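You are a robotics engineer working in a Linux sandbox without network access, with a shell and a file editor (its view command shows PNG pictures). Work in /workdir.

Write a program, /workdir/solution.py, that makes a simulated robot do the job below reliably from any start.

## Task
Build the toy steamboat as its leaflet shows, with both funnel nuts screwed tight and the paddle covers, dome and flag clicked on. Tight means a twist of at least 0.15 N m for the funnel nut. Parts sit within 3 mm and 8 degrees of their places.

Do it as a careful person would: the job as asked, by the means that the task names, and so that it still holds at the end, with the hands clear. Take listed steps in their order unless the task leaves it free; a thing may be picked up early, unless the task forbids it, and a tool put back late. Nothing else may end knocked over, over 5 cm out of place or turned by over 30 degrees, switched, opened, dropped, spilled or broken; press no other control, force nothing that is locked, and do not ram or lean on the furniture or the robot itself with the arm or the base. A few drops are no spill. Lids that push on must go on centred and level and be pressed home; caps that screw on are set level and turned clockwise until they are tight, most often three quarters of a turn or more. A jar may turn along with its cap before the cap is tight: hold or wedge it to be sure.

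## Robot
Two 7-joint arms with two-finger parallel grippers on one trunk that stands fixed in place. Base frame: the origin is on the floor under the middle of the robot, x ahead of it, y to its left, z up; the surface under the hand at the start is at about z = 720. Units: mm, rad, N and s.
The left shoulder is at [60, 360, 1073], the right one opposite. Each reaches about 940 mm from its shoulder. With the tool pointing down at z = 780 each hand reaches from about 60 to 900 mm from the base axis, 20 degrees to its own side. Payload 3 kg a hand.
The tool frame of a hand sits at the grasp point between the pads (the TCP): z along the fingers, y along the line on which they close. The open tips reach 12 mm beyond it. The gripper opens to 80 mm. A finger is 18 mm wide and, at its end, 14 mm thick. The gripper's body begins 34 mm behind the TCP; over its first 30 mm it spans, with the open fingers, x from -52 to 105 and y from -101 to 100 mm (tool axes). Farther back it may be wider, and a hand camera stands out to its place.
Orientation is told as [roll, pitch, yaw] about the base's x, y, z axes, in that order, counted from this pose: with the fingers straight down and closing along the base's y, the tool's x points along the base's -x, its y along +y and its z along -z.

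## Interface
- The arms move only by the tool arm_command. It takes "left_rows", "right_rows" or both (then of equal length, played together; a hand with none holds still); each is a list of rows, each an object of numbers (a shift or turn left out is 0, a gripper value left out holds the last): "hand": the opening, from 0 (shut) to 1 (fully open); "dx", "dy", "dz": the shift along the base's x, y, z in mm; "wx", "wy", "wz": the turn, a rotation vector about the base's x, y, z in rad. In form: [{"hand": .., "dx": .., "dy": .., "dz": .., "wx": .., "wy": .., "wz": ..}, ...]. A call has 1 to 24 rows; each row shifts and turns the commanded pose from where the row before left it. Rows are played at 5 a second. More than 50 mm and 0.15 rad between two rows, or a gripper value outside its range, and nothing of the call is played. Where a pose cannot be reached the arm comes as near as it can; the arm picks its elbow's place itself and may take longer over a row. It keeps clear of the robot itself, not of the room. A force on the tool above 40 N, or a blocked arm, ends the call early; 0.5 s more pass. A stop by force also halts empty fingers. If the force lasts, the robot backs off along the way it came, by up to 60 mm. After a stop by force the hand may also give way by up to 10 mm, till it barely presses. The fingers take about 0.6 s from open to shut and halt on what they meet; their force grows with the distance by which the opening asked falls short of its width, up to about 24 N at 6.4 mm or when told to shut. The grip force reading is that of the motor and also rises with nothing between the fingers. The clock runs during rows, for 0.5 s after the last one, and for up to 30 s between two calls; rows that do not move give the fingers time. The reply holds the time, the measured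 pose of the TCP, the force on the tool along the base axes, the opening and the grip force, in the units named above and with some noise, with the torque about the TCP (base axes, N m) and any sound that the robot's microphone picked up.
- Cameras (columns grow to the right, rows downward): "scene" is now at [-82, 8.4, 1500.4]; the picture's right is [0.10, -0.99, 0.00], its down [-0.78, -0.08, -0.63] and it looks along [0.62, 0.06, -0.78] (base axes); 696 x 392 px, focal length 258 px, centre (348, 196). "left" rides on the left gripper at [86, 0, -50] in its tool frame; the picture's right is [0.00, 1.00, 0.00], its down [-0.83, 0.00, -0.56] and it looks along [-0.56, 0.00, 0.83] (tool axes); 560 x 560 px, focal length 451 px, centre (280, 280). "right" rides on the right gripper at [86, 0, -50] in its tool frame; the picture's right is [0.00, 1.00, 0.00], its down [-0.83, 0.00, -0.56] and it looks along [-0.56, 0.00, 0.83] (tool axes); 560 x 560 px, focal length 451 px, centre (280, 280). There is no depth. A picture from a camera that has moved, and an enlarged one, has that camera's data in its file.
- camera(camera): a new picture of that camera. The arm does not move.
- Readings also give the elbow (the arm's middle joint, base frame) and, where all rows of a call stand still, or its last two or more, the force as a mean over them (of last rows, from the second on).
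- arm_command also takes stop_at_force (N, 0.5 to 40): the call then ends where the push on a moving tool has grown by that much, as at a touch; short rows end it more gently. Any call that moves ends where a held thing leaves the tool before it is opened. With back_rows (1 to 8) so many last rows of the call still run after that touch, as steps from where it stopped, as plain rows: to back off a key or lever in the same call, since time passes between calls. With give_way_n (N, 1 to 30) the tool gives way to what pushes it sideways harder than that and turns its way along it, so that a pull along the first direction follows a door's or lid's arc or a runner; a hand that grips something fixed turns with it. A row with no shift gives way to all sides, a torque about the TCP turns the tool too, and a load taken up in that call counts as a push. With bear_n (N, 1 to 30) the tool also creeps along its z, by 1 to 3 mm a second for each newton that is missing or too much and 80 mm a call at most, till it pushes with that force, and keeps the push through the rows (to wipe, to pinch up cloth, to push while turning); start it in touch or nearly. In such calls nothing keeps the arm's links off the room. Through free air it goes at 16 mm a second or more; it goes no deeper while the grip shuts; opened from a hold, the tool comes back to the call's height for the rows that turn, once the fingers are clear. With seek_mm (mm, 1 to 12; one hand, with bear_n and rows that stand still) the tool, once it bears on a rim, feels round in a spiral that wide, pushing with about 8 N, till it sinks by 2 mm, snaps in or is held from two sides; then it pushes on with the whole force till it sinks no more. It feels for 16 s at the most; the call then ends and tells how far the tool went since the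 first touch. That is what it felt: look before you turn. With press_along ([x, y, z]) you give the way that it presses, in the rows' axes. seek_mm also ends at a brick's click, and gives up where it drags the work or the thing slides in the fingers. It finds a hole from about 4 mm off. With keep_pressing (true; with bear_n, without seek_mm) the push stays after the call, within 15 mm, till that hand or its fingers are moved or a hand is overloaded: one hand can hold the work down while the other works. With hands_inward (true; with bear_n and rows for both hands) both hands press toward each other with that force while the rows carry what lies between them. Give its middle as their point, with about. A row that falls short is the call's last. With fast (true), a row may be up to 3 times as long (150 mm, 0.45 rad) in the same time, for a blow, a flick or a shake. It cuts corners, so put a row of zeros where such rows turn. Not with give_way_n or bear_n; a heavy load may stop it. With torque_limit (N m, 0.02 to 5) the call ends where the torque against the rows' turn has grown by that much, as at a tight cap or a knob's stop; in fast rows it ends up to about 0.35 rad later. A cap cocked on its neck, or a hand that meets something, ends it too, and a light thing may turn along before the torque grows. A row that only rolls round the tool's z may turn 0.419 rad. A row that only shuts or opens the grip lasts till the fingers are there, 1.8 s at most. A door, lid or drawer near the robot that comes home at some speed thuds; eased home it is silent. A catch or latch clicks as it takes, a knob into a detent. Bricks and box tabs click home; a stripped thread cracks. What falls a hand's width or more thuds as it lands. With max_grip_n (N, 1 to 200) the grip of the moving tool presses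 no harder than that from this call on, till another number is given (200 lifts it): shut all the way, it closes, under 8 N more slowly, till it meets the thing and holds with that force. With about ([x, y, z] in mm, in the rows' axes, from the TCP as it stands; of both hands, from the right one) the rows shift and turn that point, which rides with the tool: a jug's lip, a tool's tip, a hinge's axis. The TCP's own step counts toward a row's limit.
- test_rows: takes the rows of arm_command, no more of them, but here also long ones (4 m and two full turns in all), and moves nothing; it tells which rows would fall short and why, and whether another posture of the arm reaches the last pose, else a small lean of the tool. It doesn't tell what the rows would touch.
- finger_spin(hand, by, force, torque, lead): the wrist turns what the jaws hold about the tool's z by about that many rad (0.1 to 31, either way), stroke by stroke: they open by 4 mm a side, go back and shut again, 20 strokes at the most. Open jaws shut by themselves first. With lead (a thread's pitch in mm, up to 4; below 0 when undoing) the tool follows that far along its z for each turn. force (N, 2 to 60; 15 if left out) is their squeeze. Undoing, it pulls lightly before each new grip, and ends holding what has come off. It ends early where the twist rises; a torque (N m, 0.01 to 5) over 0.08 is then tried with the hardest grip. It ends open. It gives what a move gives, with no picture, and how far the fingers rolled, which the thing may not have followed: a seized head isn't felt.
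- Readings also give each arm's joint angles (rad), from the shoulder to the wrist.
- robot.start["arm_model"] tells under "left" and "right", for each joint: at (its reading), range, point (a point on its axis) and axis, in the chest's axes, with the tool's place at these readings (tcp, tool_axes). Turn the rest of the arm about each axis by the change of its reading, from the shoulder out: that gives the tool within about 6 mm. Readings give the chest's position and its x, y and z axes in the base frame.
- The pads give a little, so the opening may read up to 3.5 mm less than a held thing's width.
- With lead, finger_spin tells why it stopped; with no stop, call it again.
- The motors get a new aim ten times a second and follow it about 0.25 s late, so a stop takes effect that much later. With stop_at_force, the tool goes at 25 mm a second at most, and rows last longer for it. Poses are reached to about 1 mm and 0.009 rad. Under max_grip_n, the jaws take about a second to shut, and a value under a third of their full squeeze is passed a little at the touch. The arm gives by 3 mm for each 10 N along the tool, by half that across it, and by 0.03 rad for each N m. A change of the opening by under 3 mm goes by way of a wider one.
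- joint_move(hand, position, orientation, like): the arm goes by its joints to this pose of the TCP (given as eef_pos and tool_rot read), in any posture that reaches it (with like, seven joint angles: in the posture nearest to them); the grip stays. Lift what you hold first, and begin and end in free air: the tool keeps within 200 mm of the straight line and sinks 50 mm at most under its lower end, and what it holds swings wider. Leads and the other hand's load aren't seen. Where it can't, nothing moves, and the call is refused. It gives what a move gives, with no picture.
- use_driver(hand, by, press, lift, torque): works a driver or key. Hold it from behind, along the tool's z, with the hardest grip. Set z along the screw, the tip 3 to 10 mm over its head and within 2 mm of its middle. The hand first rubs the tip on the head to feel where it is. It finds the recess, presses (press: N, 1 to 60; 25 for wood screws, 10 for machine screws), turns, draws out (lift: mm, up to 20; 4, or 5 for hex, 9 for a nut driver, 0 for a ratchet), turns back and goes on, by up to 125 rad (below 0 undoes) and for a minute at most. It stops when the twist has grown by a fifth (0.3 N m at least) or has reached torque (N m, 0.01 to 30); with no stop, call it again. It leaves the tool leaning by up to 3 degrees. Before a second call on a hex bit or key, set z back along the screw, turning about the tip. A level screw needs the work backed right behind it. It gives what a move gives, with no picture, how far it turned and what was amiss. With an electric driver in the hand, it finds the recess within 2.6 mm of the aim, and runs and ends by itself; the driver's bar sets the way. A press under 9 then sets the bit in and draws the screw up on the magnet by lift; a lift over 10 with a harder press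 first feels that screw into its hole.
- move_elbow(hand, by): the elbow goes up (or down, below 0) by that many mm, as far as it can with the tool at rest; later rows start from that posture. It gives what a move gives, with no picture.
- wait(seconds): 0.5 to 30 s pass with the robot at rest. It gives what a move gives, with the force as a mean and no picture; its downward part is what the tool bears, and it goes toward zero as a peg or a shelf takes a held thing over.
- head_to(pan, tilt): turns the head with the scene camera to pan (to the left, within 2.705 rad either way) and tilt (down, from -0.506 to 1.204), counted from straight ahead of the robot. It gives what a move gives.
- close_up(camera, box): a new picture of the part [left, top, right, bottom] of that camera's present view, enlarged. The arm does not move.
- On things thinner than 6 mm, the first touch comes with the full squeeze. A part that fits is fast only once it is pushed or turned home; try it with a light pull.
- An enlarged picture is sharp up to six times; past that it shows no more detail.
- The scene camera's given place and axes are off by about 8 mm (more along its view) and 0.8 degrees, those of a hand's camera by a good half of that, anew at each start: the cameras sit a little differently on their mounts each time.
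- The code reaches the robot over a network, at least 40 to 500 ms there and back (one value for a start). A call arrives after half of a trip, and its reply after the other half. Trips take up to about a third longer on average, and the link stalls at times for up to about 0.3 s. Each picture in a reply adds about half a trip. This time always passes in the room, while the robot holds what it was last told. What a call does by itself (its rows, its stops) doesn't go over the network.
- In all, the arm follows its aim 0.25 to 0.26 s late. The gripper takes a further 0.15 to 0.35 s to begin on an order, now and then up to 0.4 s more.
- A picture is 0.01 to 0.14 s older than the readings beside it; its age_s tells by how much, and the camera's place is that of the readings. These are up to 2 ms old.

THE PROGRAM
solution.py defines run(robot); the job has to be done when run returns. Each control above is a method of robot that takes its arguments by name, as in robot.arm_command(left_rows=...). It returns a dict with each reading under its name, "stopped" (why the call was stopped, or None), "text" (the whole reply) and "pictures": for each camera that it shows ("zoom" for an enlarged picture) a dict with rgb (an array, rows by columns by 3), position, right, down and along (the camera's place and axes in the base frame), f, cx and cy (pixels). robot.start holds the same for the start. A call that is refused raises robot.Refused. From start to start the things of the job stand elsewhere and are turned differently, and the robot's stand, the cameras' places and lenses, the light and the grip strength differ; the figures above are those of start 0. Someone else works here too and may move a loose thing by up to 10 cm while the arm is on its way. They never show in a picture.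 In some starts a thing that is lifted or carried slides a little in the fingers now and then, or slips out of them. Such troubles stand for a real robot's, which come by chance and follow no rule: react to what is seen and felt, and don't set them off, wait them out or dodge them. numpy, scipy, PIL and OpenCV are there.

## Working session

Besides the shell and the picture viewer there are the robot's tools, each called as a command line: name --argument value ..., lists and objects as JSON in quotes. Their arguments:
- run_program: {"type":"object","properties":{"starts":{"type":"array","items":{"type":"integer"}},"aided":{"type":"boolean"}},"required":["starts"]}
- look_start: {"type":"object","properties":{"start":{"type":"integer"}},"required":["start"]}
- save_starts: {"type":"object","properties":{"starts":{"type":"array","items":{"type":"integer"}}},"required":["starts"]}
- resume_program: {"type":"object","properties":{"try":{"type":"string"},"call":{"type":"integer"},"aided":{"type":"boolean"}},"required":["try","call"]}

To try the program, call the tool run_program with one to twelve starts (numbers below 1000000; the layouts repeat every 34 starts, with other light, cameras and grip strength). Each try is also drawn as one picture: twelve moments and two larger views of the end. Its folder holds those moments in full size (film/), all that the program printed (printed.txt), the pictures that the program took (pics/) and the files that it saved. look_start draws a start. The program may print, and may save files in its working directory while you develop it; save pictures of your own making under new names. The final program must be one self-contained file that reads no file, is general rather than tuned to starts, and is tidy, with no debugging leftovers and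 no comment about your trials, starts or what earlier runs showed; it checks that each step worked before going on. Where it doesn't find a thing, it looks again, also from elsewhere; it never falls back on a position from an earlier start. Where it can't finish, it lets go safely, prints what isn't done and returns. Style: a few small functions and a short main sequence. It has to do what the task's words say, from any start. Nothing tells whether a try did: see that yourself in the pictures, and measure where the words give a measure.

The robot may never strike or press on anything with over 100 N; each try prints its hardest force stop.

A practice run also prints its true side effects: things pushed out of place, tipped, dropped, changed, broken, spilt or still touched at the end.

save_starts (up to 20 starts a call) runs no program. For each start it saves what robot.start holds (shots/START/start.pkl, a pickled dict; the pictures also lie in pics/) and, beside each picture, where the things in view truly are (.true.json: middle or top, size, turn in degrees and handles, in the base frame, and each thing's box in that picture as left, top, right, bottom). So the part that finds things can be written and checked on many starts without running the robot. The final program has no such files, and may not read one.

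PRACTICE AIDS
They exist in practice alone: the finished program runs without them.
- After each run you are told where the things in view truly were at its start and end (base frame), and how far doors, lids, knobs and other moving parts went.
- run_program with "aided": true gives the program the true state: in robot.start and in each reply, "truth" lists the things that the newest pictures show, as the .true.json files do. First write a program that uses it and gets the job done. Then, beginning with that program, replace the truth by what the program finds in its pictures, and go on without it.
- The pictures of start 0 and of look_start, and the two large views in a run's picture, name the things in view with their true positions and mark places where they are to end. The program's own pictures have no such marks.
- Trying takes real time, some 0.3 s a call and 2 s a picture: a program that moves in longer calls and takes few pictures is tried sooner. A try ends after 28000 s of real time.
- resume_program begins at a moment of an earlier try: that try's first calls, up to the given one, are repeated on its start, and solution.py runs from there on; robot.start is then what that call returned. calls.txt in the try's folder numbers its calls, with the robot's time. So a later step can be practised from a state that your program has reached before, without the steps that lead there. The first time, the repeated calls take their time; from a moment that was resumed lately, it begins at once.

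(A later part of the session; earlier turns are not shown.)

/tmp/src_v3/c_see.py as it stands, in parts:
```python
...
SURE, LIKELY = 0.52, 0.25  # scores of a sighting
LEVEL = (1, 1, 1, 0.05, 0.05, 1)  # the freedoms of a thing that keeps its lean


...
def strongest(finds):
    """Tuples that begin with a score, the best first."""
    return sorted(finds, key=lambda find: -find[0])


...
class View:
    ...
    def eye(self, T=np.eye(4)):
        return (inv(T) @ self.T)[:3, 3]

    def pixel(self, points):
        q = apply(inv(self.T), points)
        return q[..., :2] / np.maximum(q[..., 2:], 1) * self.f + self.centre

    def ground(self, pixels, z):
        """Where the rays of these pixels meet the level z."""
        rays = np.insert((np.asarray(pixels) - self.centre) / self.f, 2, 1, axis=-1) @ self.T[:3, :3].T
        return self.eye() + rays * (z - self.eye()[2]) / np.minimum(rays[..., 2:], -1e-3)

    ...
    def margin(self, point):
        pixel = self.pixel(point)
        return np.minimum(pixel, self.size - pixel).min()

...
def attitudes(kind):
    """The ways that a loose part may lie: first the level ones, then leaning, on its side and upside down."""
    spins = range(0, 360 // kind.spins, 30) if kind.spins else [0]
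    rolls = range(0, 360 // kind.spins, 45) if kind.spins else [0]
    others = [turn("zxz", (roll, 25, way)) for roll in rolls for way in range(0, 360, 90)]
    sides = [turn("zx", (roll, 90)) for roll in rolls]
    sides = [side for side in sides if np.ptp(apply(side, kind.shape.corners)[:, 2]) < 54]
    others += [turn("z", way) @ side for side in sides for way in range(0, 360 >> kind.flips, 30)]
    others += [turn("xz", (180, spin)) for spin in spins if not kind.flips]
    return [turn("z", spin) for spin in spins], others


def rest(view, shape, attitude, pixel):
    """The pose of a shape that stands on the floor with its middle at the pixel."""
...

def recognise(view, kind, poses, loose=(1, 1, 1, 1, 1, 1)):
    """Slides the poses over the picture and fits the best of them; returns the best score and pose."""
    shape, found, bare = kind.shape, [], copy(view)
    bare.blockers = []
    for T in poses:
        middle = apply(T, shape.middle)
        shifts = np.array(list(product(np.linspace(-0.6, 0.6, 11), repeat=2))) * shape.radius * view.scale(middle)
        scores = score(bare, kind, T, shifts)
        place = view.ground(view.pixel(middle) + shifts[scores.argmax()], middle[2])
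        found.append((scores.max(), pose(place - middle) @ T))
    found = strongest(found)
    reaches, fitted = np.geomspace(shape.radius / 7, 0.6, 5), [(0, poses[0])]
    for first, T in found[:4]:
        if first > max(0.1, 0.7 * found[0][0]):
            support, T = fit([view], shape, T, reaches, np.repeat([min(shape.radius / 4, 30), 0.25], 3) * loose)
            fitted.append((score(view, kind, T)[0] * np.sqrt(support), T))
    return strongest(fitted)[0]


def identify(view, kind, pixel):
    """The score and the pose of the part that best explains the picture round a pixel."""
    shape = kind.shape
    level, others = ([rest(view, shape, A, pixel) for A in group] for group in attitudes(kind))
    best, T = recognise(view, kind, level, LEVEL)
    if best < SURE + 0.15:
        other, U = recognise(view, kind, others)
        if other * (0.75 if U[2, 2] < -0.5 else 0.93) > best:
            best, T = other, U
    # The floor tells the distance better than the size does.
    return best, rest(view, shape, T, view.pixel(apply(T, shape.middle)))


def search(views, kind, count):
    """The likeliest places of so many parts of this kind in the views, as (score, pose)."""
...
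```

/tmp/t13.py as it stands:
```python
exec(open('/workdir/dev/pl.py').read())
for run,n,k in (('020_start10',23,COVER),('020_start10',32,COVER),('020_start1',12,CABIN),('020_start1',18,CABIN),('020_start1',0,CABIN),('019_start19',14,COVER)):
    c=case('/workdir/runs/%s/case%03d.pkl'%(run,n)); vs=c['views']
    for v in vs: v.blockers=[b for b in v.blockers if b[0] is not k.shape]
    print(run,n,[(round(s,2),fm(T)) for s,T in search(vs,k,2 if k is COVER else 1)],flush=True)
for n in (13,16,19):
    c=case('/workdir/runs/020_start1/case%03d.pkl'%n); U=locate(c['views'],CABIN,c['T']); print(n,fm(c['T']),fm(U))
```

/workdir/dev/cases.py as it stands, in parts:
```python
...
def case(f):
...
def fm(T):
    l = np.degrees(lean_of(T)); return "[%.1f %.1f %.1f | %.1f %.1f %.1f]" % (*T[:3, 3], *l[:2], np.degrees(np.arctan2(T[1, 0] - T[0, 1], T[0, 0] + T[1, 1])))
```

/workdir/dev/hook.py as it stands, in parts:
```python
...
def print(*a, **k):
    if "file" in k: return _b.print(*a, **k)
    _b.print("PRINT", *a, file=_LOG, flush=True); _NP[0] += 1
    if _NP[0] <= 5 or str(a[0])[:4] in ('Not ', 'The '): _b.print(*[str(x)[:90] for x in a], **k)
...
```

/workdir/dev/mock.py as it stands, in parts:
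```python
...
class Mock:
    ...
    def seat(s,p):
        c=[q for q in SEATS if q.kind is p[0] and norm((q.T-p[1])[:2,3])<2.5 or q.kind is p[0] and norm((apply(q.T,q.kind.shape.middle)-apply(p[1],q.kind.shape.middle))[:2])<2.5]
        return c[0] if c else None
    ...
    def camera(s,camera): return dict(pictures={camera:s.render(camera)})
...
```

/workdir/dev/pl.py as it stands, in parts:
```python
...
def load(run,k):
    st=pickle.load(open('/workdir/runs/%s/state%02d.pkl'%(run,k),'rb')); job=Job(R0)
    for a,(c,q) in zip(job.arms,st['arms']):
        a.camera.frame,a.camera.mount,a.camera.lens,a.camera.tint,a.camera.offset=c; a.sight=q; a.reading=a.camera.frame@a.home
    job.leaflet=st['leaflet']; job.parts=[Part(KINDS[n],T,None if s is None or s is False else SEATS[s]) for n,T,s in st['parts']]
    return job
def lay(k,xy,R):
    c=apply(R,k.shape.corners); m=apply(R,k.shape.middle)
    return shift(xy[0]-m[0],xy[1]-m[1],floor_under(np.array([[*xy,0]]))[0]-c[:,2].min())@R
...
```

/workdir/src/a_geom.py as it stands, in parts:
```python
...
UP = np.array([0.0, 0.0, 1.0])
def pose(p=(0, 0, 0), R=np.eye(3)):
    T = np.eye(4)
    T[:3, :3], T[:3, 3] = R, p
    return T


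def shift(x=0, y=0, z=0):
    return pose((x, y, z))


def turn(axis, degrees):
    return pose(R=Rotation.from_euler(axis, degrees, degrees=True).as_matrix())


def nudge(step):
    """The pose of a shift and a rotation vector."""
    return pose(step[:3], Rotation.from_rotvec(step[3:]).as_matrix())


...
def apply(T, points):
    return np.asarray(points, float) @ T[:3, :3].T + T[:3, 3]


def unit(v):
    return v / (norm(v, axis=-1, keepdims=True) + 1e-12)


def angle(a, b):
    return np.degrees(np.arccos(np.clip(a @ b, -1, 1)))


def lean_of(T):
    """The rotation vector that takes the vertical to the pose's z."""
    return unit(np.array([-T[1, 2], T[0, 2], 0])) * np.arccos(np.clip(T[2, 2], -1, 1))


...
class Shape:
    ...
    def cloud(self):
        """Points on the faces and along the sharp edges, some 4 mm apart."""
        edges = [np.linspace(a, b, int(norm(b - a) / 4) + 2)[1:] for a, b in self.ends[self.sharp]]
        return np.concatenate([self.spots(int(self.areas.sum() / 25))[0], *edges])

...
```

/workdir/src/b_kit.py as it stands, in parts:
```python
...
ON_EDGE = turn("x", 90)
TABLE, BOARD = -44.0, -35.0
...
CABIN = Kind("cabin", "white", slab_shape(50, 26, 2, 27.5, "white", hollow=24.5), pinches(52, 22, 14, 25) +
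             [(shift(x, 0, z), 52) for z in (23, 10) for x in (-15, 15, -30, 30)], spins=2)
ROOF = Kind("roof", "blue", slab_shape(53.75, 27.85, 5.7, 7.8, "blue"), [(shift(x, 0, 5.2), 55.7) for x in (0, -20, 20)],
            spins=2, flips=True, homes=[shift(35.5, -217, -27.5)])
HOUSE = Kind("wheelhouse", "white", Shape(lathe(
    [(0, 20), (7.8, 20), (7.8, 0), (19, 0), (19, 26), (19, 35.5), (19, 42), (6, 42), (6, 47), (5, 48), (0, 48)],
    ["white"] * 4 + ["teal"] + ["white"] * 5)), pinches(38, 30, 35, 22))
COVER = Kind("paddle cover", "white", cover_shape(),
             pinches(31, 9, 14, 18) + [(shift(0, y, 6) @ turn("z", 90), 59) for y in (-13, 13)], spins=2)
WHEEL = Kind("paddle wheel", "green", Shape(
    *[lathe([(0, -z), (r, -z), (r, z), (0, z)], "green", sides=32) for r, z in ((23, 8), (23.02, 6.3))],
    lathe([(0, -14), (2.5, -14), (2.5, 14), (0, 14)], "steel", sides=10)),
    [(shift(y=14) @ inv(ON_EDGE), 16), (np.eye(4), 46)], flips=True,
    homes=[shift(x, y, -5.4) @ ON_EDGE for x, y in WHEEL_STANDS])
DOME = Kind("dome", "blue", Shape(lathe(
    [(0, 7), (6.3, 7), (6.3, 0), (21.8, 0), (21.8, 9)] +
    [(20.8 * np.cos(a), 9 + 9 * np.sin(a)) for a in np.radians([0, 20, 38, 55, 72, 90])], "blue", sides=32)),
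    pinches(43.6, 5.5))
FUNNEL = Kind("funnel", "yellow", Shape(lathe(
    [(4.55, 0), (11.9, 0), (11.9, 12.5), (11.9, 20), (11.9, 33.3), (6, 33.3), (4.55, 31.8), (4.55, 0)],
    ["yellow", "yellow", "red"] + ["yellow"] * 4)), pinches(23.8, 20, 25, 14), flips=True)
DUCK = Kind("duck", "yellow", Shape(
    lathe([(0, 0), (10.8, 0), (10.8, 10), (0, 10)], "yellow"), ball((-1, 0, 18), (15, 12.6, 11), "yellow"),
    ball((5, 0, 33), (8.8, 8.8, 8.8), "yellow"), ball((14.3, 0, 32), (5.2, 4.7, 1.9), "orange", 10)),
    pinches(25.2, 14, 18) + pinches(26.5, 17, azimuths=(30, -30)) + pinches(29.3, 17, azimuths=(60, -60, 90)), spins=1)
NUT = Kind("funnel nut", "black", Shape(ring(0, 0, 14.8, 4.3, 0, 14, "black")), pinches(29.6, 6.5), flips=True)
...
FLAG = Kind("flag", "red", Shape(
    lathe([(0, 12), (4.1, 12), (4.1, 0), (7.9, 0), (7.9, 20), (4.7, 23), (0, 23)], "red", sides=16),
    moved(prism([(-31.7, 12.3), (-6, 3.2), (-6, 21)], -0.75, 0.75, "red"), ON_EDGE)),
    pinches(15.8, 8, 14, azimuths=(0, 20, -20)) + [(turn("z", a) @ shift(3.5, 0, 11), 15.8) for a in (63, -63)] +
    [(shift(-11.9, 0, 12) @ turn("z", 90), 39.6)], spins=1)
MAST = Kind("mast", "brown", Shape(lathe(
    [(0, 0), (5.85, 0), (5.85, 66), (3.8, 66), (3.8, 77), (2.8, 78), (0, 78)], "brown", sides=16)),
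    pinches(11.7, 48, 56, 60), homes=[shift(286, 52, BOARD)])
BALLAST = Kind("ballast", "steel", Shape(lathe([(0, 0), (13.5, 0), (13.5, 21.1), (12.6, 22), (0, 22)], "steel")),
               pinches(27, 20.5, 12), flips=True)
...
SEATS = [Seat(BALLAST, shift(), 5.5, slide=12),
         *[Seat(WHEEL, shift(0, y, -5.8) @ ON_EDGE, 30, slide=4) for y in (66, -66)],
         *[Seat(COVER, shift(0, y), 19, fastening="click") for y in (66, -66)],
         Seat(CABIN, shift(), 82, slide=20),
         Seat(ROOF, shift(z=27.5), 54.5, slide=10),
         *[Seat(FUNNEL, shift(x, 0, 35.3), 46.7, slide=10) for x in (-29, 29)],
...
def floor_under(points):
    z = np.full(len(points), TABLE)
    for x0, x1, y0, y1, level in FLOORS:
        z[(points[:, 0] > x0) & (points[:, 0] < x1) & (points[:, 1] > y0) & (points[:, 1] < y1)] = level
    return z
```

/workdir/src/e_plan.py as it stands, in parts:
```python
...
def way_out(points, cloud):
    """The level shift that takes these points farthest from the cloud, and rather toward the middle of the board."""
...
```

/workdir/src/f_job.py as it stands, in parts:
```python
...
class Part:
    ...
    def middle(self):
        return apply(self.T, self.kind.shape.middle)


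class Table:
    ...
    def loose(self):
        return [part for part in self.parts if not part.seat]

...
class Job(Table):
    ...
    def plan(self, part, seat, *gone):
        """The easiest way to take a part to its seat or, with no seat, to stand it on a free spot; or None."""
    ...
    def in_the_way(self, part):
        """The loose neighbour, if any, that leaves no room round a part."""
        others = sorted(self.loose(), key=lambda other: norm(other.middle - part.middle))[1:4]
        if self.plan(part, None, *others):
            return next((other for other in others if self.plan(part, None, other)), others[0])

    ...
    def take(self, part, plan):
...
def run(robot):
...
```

View /workdir/m.png

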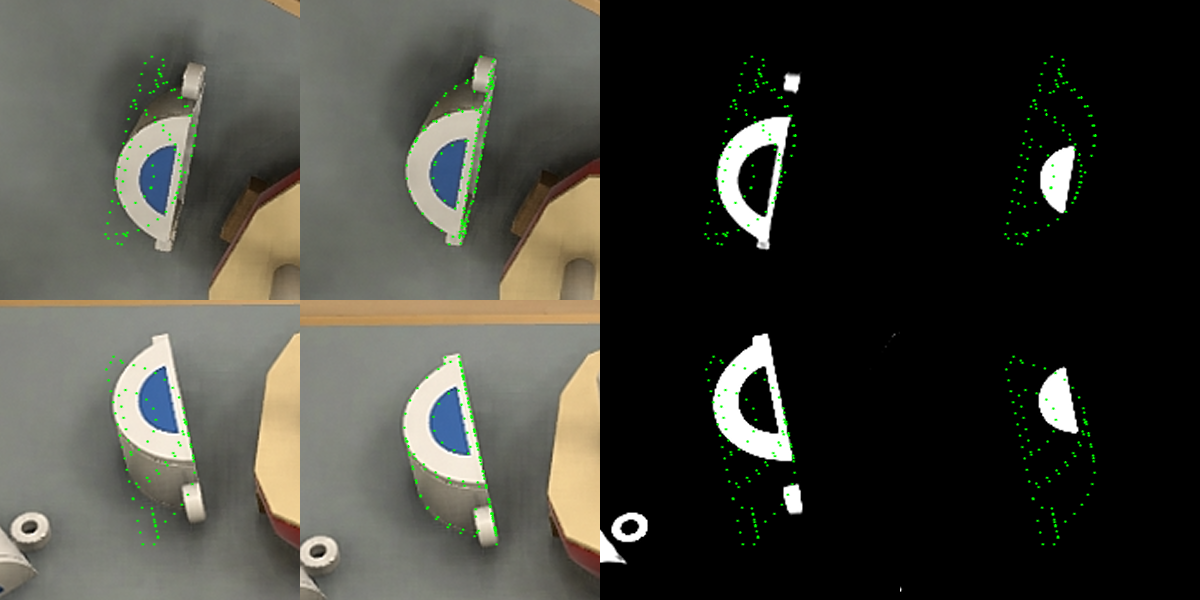

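```bash
cd /workdir; export OMP_NUM_THREADS=1; cat > /tmp/t15.py <<'E'
exec(open('/workdir/dev/pl.py').read())
k=COVER
c=case('/workdir/runs/020_start10/case023.pkl'); vs=c['views']
for v in vs: v.blockers=[b for b in v.blockers if b[0] is not k.shape]
_id=identify
def identify(v,kind,px):
    s,T=_id(v,kind,px); print('id',v.ground(px,-25).round(),round(s,2),fm(T)); return s,T
search(vs,k,2)
v=max(vs,key=lambda v:v.margin(np.array([-148,11,-25.])))
for d in ((0,0),(3,0),(0,3),(-3,2),(2,-3),(6,6),(-8,0)):
    t=time.process_time(); identify(v,k,v.pixel(np.array([-148+d[0],11+d[1],-25.])))
print(time.process_time()-t)
E
python /tmp/t15.py
```

```text
id [-438. -237.  -25.] 0.11 [-422.9 -212.7 -27.4 | 72.8 -57.3 -38.8]
id [ 543. -233.  -25.] 0.09 [601.8 -196.5 -44.0 | -0.0 0.0 -8.0]
id [-148.   11.  -25.] 0.18 [-124.6 17.8 -10.8 | 169.2 11.6 -98.1]
id [-220.  -43.  -25.] 0.63 [-217.3 -46.1 -34.9 | -0.1 -0.2 39.9]
id [156.  74. -25.] 0.16 [161.7 16.8 25.7 | -164.7 45.1 -29.4]
id [301.  62. -25.] 0.15 [302.2 29.3 -7.1 | -72.1 -131.9 14.2]
id [-181. -239.  -25.] 0.17 [-166.2 -243.9 -17.9 | -157.1 57.9 -44.8]
id [ 182. -193.  -25.] 0.17 [190.8 -215.8 -16.2 | 4.9 97.3 83.6]
id [-148.   11.  -25.] 0.18 [-120.8 4.0 -8.4 | 77.8 -144.5 142.4]
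id [-145.   11.  -25.] 0.12 [-160.4 -20.5 -9.3 | 133.9 100.9 -100.2]
id [-148.   14.  -25.] 0.13 [-114.3 -21.2 25.5 | 139.3 -95.3 -169.1]
id [-151.   13.  -25.] 0.2 [-121.8 7.5 -10.3 | 168.4 -18.2 -118.0]
id [-146.    8.  -25.] 0.18 [-122.2 4.2 -7.0 | 64.9 -138.5 125.4]
id [-142.   17.  -25.] 0.18 [-124.0 15.4 -10.7 | -102.0 -143.0 3.2]
id [-156.   11.  -25.] 0.11 [-144.7 -7.5 -7.9 | 70.8 -147.0 116.3]
0.9372678329999999
```

```bash
cd /workdir; export OMP_NUM_THREADS=1; cat > dev/sub.py <<'E'
def sub(f,*pairs):
    s=open('/workdir/src/'+f).read()
    for a,b in pairs:
        assert s.count(a)==1,(f,a,s.count(a)); s=s.replace(a,b)
    open('/workdir/src/'+f,'w').write(s)
E
python - <<'E'
exec(open('dev/sub.py').read())
sub('c_see.py',
('''    """The ways that a loose part may lie: first the level ones, then leaning, on its side and upside down."""
    spins = range(0, 360 // kind.spins, 30) if kind.spins else [0]
    rolls = range(0, 360 // kind.spins, 45) if kind.spins else [0]
    others = [turn("zxz", (roll, 25, way)) for roll in rolls for way in range(0, 360, 90)]
    sides = [turn("zx", (roll, 90)) for roll in rolls]
    sides = [side for side in sides if np.ptp(apply(side, kind.shape.corners)[:, 2]) < 54]
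    others += [turn("z", way) @ side for side in sides for way in range(0, 360 >> kind.flips, 30)]
    others += [turn("xz", (180, spin)) for spin in spins if not kind.flips]
    return [turn("z", spin) for spin in spins], others
''','''    """The ways that a loose part may lie, in groups with their likelihood: level, leaning, on its side, upside down."""
    spins = range(0, 360 // kind.spins, 30) if kind.spins else [0]
    rolls = range(0, 360 // kind.spins, 45) if kind.spins else [0]
    sides = [turn("zx", (roll, 90)) for roll in rolls]
    sides = [side for side in sides if np.ptp(apply(side, kind.shape.corners)[:, 2]) < 54]
    groups = [(1, [turn("z", spin) for spin in spins]),
              (0.93, [turn("zxz", (roll, 25, way)) for roll in rolls for way in range(0, 360, 90)]),
              (0.93, [turn("z", way) @ side for side in sides for way in range(0, 360 >> kind.flips, 30)]),
              (0.75, [turn("xz", (180, spin)) for spin in spins if not kind.flips])]
    return [group for group in groups if group[1]]
'''),
('''    shape = kind.shape
    level, others = ([rest(view, shape, A, pixel) for A in group] for group in attitudes(kind))
    best, T = recognise(view, kind, level, LEVEL)
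    if best < SURE + 0.15:
        other, U = recognise(view, kind, others)
        if other * (0.75 if U[2, 2] < -0.5 else 0.93) > best:
            best, T = other, U
    # The floor tells the distance better than the size does.
    return best, rest(view, shape, T, view.pixel(apply(T, shape.middle)))
''','''    shape, found = kind.shape, []
    for weight, group in attitudes(kind):
        best, T = recognise(view, kind, [rest(view, shape, A, pixel) for A in group], FREE if found else LEVEL)
        found.append((weight * best, best, T))
        if found[0][0] > SURE + 0.15:
            break
    _, best, T = strongest(found)[0]
    # The floor tells the distance better than the size does.
    return best, rest(view, shape, T, view.pixel(apply(T, shape.middle)))
'''),
('''LEVEL = (1, 1, 1, 0.05, 0.05, 1)  # the freedoms of a thing that keeps its lean
''','''FREE, LEVEL = (1, 1, 1, 1, 1, 1), (1, 1, 1, 0.05, 0.05, 1)  # the freedoms to shift and to turn in a fit
'''),
('''def recognise(view, kind, poses, loose=(1, 1, 1, 1, 1, 1)):''','''def recognise(view, kind, poses, loose=FREE):'''))
E
python /tmp/t15.py; python /tmp/t13.py
```

```text
id [-438. -237.  -25.] 0.11 [-422.9 -212.7 -27.4 | 72.8 -57.3 -38.8]
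id [ 543. -233.  -25.] 0.09 [601.8 -196.5 -44.0 | -0.0 0.0 -8.0]
id [-148.   11.  -25.] 0.65 [-137.3 14.7 -19.3 | 24.5 -86.9 -73.9]
id [-220.  -43.  -25.] 0.63 [-217.3 -46.1 -34.9 | -0.1 -0.2 39.9]
id [-148.   11.  -25.] 0.65 [-137.4 14.8 -19.4 | 24.5 -86.8 -74.1]
id [-145.   11.  -25.] 0.65 [-137.3 14.7 -19.4 | 24.5 -86.8 -74.2]
id [-148.   14.  -25.] 0.65 [-137.3 14.7 -19.4 | 24.5 -86.8 -74.0]
id [-151.   13.  -25.] 0.65 [-137.4 14.8 -19.4 | 24.5 -86.8 -74.2]
id [-146.    8.  -25.] 0.65 [-137.3 14.7 -19.4 | 24.5 -86.8 -74.1]
id [-142.   17.  -25.] 0.65 [-137.4 14.8 -19.4 | 24.5 -86.8 -74.1]
id [-156.   11.  -25.] 0.65 [-137.4 14.8 -19.4 | 24.5 -86.8 -74.1]
1.4857522119999977
020_start10 23 [(np.float64(0.65), '[-137.3 14.7 -19.3 | 24.5 -86.9 -73.9]'), (np.float64(0.63), '[-217.3 -46.1 -34.9 | -0.1 -0.2 39.9]')]
020_start10 32 [(np.float64(0.48), '[-137.7 15.4 -19.4 | 25.2 -86.7 -73.8]'), (np.float64(0.28), '[-140.8 -276.8 -21.2 | 32.3 -0.2 90.8]')]
020_start1 12 [(np.float64(0.77), '[16.2 -152.1 -6.6 | -165.9 66.7 -47.8]')]
020_start1 18 [(np.float64(0.76), '[16.1 -151.6 -6.7 | 160.6 78.9 48.1]')]
020_start1 0 [(np.float64(0.76), '[30.2 -133.6 -34.9 | 0.1 0.0 2.0]')]
019_start19 14 [(np.float64(0.68), '[-280.5 -95.8 -20.1 | -97.3 146.9 -166.7]'), (np.float64(0.45), '[0.1 68.4 0.3 | 0.6 0.3 0.3]')]
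13 [18.2 -183.7 -7.7 | -67.6 -6.3 -170.4] [16.1 -151.0 -8.1 | -177.4 -30.2 14.9]
16 [18.6 -182.8 -9.0 | -67.7 -5.9 -172.6] [16.1 -150.9 -8.1 | -179.2 16.6 -15.0]
19 [16.6 -151.6 -34.9 | 0.1 -0.0 4.4] [15.7 -151.0 -35.2 | 0.0 0.0 4.4]
```

```bash
cd /workdir; export OMP_NUM_THREADS=1; cat > dev/mc.py <<'E'
exec(open('/workdir/dev/pl.py').read())
rng=np.random.default_rng(int(sys.argv[1])); tend=time.time()+float(sys.argv[2]); only=[int(a) for a in sys.argv[3:]]
TIP={FLAG:32,FUNNEL:34,BALLAST:50,HOUSE:40,DUCK:28,NUT:62,MAST:8,DOME:65,COVER:55,CABIN:60,ROOF:80}
def att(k):
    o=[('up',np.eye(4))] if k not in (MAST,) else []
    if k is WHEEL: o=[('edge',ON_EDGE),('flat',turn('x',15))]
    if k in (BALLAST,FUNNEL,HOUSE,NUT,MAST,COVER): o+=[('side',ON_EDGE)]*2
    if k is FLAG: o+=[('side',turn('zx',(r,90))) for r in (14,166)]
    if k is DUCK: o+=[('side',turn('zx',(r,88))) for r in (0,180,30,150,270)]
    if k in (DOME,COVER,CABIN): o+=[('over',turn('x',180))]
    return o[rng.integers(len(o))]
def settle(k,end):
    tilt=angle(UP,end[:3,2]); lean=unit(lean_of(end))
    goal=90 if k is WHEEL and abs(tilt-90)<20 else 15 if k is WHEEL else 0 if tilt<TIP.get(k,70) else 180 if tilt>180-TIP.get(k,70) and (k.flips or k in (DOME,COVER,CABIN)) or k is DOME else 90
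    R=nudge(np.r_[0,0,0,np.radians(goal-tilt)*lean])@pose(R=end[:3,:3])
    if k is FLAG and goal==90: R=turn('z',np.degrees(np.arctan2(R[1,2],R[0,2]))+90)@turn('zx',(rng.choice([14,166]),90))
    return lay(k,apply(end,k.shape.middle)[:2],R)
while time.time()<tend:
    n=rng.choice(only or [0,1,3,4,5,6,7,9,11,12,13,14,15,16]); run=rng.choice(['019_start0','019_start6','019_start14','019_start18']); job=load(run,n); seat=SEATS[n]; k=seat.kind
    H=[(678,145),(528,-5),(678,-5),(528,145),(578,45),(628,95)][rng.integers(6)]
    for a in job.arms: a.camera.frame=shift(*H,764.4)@turn('z',-90); a.reading=a.camera.frame@a.home; a.sight=.6
    part=min((p for p in job.loose() if p.kind is k),key=lambda p:norm(p.middle-seat.T[:3,3])); name,A=att(k); tree=cKDTree(job.cloud(part)); p0=part.middle[:2]
    for _ in range(200):
        xy=p0+(seat.T[:2,3]-p0)*rng.uniform(0,.6)+rng.normal(0,30,2); T=lay(k,xy,turn('z',rng.uniform(0,360))@A); P=apply(T,k.shape.cloud)
        if tree.query(P)[0].min()>3 and np.ptp(floor_under(P))==0 and floor_under(P)[0]<=BOARD and xy[1]>-270: break
    else: continue
    part.T=T; out=[]; t=time.process_time(); ok=False
    for step in range(7):
        p=job.plan(part,seat) or job.plan(part,None); q=part
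        if not p and (o:=job.in_the_way(part)): p,q=job.plan(o,None),o
        if not p:
            part.T=pose(way_out(apply(part.T,k.shape.cloud),job.cloud(part)))@part.T; out.append('drag'); continue
        if p.seat: out.append('seat %s %.0f>%.0f'%(p.arm.side[0],angle(UP,p.take[:3,2]),angle(UP,p.put[:3,2]))); ok=True; break
        end=p.put@inv(inv(p.start)@p.take); out.append('%s %s %.0f>%.0f t%.0f'%('aside' if q is part else 'away',p.arm.side[0],angle(UP,p.take[:3,2]),angle(UP,p.put[:3,2]),angle(UP,end[:3,2]))); q.T=settle(q.kind,end)
    print('OK  ' if ok else 'FAIL',len(out),n,k.name,name,run[9:],H,xy.round().astype(int),' | '.join(out),'%.0fs'%(time.process_time()-t),flush=True)
E
python dev/mc.py 1 500 > /tmp/o1.txt 2>&1 & python dev/mc.py 2 500 > /tmp/o2.txt 2>&1; wait; cat /tmp/o1.txt /tmp/o2.txt > /tmp/o.txt; cut -c1-6 /tmp/o.txt | sort | uniq -c; grep -v "^OK   [12]" /tmp/o.txt | sort -k3,3n | cut -c1-230; awk '{t=$NF; sub("s","",t); if (t+0>14) print}' /tmp/o.txt | grep "^OK   [12]" | cut -c1-200
```

```text
      4 FAIL 7
    162 OK   1
     93 OK   2
     25 OK   3
      4 OK   4
      1 OK   5
OK   3 1 paddle wheel flat 18 (678, 145) [-128  -50] aside l 18>40 t65 | aside r 10>64 t89 | seat l 0>0 7s
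OK   3 3 paddle cover over 0 (528, -5) [-207  -63] aside l 48>52 t80 | aside l 38>40 t12 | seat l 0>0 7s
OK   3 3 paddle cover over 0 (578, 45) [-203  -32] aside l 48>52 t80 | aside l 38>40 t12 | seat l 0>0 7s
OK   3 3 paddle cover over 6 (528, -5) [-213   47] aside l 30>64 t86 | aside l 38>40 t12 | seat l 0>0 12s
OK   3 3 paddle cover over 6 (678, -5) [-166    2] aside l 48>52 t80 | aside r 65>25 t0 | seat r 0>0 6s
OK   3 3 paddle cover side 14 (628, 95) [-138   55] drag | aside l 0>40 t50 | seat l 0>0 1s
OK   3 3 paddle cover side 18 (578, 45) [-196   37] away l 0>0 t0 | aside l 13>58 t19 | seat l 0>0 3s
OK   4 3 paddle cover over 6 (678, 145) [-152  -21] drag | aside l 30>64 t86 | aside l 50>40 t0 | seat l 0>0 11s
OK   3 4 paddle cover over 0 (528, 145) [-199  -60] aside l 48>46 t86 | aside r 65>25 t0 | seat r 0>0 9s
OK   3 4 paddle cover over 0 (678, 145) [-171  -85] aside l 30>64 t86 | aside r 50>34 t6 | seat l 0>0 8s
OK   3 4 paddle cover over 14 (678, 145) [-183  -27] aside l 48>52 t80 | aside r 65>25 t0 | seat l 0>0 8s
OK   3 4 paddle cover over 18 (528, -5) [-302  -57] aside l 48>52 t80 | aside r 65>25 t0 | seat r 0>0 5s
OK   3 4 paddle cover over 6 (678, -5) [-214  -42] aside l 30>64 t86 | aside r 65>25 t0 | seat r 0>0 10s
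OK   3 4 paddle cover over 6 (678, 145) [-183  -71] aside l 48>52 t80 | aside r 65>25 t0 | seat l 0>0 7s
OK   3 4 paddle cover side 14 (678, 145) [-166  -86] drag | aside l 0>58 t32 | seat l 0>0 1s
OK   4 4 paddle cover over 0 (578, 45) [-184  -91] drag | aside l 30>64 t86 | aside r 50>40 t0 | seat r 0>0 8s
OK   4 4 paddle cover over 6 (678, 145) [-108  -83] away l 0>0 t0 | aside l 48>52 t80 | aside r 65>25 t0 | seat l 0>0 4s
OK   3 5 cabin over 18 (678, 145) [  85 -129] away r 0>0 t0 | aside l 48>64 t68 | seat l 50>40 14s
OK   3 5 cabin over 6 (678, 145) [  61 -106] drag | aside r 30>64 t86 | seat l 50>40 8s
OK   3 7 funnel side 18 (628, 95) [-130  -24] drag | aside l 20>58 t19 | seat l 0>0 5s
OK   3 9 funnel nut side 0 (678, -5) [-67 -72] drag | aside r 38>34 t18 | seat l 0>0 7s
OK   3 12 duck side 0 (528, -5) [206  49] aside r 11>40 t37 | aside l 26>58 t6 | seat r 0>0 7s
OK   3 12 duck side 0 (528, -5) [289 158] aside r 2>58 t32 | aside l 38>52 t0 | seat r 0>0 18s
OK   3 12 duck side 14 (628, 95) [271  69] away r 0>0 t0 | aside r 48>40 t0 | seat r 0>0 15s
OK   3 12 duck side 14 (678, -5) [214  48] away r 0>0 t0 | aside r 11>64 t13 | seat r 0>0 5s
OK   3 12 duck side 18 (628, 95) [258  16] away r 0>0 t0 | aside l 24>58 t6 | seat r 0>0 9s
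OK   4 12 duck side 6 (678, 145) [285 158] away r 0>0 t0 | aside r 28>64 t52 | aside r 13>64 t13 | seat r 0>0 10s
OK   5 12 duck side 0 (678, -5) [211 186] drag | drag | drag | aside r 2>64 t26 | seat r 0>0 2s
OK   3 13 mast side 18 (528, -5) [195  18] drag | aside l 26>64 t52 | seat r 38>52 3s
FAIL 7 14 dome over 14 (528, 145) [285 -56] aside r 48>40 t92 | aside r 48>40 t92 | aside r 48>40 t92 | aside r 48>40 t92 | aside r 48>40 t92 | aside r 48>40 t92 | aside r 48>40 t92 17s
FAIL 7 14 dome over 18 (678, 145) [ 207 -151] aside r 48>40 t92 | aside r 48>40 t92 | aside r 48>40 t92 | aside r 48>40 t92 | aside r 48>40 t92 | aside r 48>40 t92 | aside r 48>40 t92 17s
FAIL 7 14 dome over 6 (628, 95) [188 -65] aside r 30>64 t86 | aside r 48>40 t92 | aside r 48>40 t92 | aside r 48>40 t92 | aside r 48>40 t92 | aside r 48>40 t92 | aside r 48>40 t92 16s
FAIL 7 15 flag side 18 (528, -5) [215  10] drag | drag | drag | drag | drag | drag | drag 2s
OK   3 15 flag side 6 (678, -5) [364  20] aside r 18>34 t43 | aside l 18>58 t19 | seat r 0>0 3s
OK   2 0 ballast side 14 (528, -5) [ -99 -174] aside r 50>40 t0 | seat r 0>0 18s
OK   2 11 wheelhouse side 0 (628, 95) [ -33 -124] aside l 20>58 t19 | seat l 0>0 27s
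OK   2 0 ballast side 14 (578, 45) [ -41 -111] aside l 26>64 t0 | seat r 0>0 16s
OK   2 11 wheelhouse side 14 (578, 45) [ -46 -115] aside l 20>46 t31 | seat l 0>0 21s
OK   2 0 ballast side 0 (578, 45) [ 126 -170] aside l 38>52 t0 | seat r 0>0 20s
```

```bash
cd /workdir; export OMP_NUM_THREADS=1; cat > /tmp/t17.py <<'E'
exec(open('/workdir/dev/pl.py').read())
job=load('019_start18',15); p=[p for p in job.loose() if p.kind is FLAG][0]
for a in job.arms: a.camera.frame=shift(528,-5,764.4)@turn('z',-90); a.reading=a.camera.frame@a.home
print([(q.kind.name,q.middle.round()) for q in job.loose()])
for w in range(0,360,45):
  for roll in (14,166):
    p.T=lay(FLAG,(215,10),turn('zxz',(roll,90,w))); out=[]
    for n in range(6):
        q=job.plan(p,None)
        if q: out.append('t%.0f'%angle(UP,(q.put@inv(inv(q.start)@q.take))[:3,2])); break
        p.T=pose(way_out(apply(p.T,FLAG.shape.cloud),job.cloud(p)))@p.T; out.append(str(p.middle[:2].round()))
    print(w,roll,*out,flush=True)
E
python /tmp/t17.py
```

```text
[('orange lifebuoy', array([ 266., -140.,  -29.])), ('white lifebuoy', array([373., -86., -38.])), ('purple lifebuoy', array([ 141., -128.,  -30.])), ('flag', array([246.,  59., -23.]))]
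0 14 [192. -29.] [158. -58.] [116. -73.] t19
0 166 [223. -34.] [188. -63.] t19
45 14 t25
45 166 [223. -34.] t25
90 14 t25
90 166 t43
135 14 [238. -29.] t25
135 166 t25
180 14 [223. -34.] [181. -50.] [138. -65.] [104. -94.] [  69. -123.] t43
180 166 [192. -29.] [158. -58.] [116. -73.] t56
225 14 [223. -34.] [181. -50.] t56
225 166 [207. -34.] t19
270 14 [207. -34.] t32
270 166 t38
315 14 t38
315 166 [238. -29.] [195. -44.] [161. -73.] [116. -73.] [  81. -102.] [  47. -131.]
```

```bash
cd /workdir; ls; wc -l src/*.py; cat build.sh
```

```text
build.sh
dev
m.png
m2.png
mont.py
pics
runs
shots
solution.py
src
start0
tab.py
  199 src/a_geom.py
  176 src/b_kit.py
  377 src/c_see.py
  154 src/d_arm.py
  168 src/e_plan.py
  454 src/f_job.py
 1528 total
#!/bin/bash
# build.sh final | build.sh dev [to] | build.sh resume RUN_DIR SEAT [to]
cd /workdir; cat src/*.py > solution.py
[ "$1" = final ] && exit
if [ "$1" = resume ]; then
  printf '\n_STATE="%s"\n_FROM,_TO=%s,%s\n' "$(base64 -w0 runs/$2/state$(printf %02d $3).pkl)" $3 ${4:-99} >> solution.py; grep "^== seat $3 " runs/$2/log.txt
else printf '\n_STATE=None\n_FROM,_TO=0,%s\n' ${2:-99} >> solution.py; fi
cat dev/hook.py >> solution.py
```

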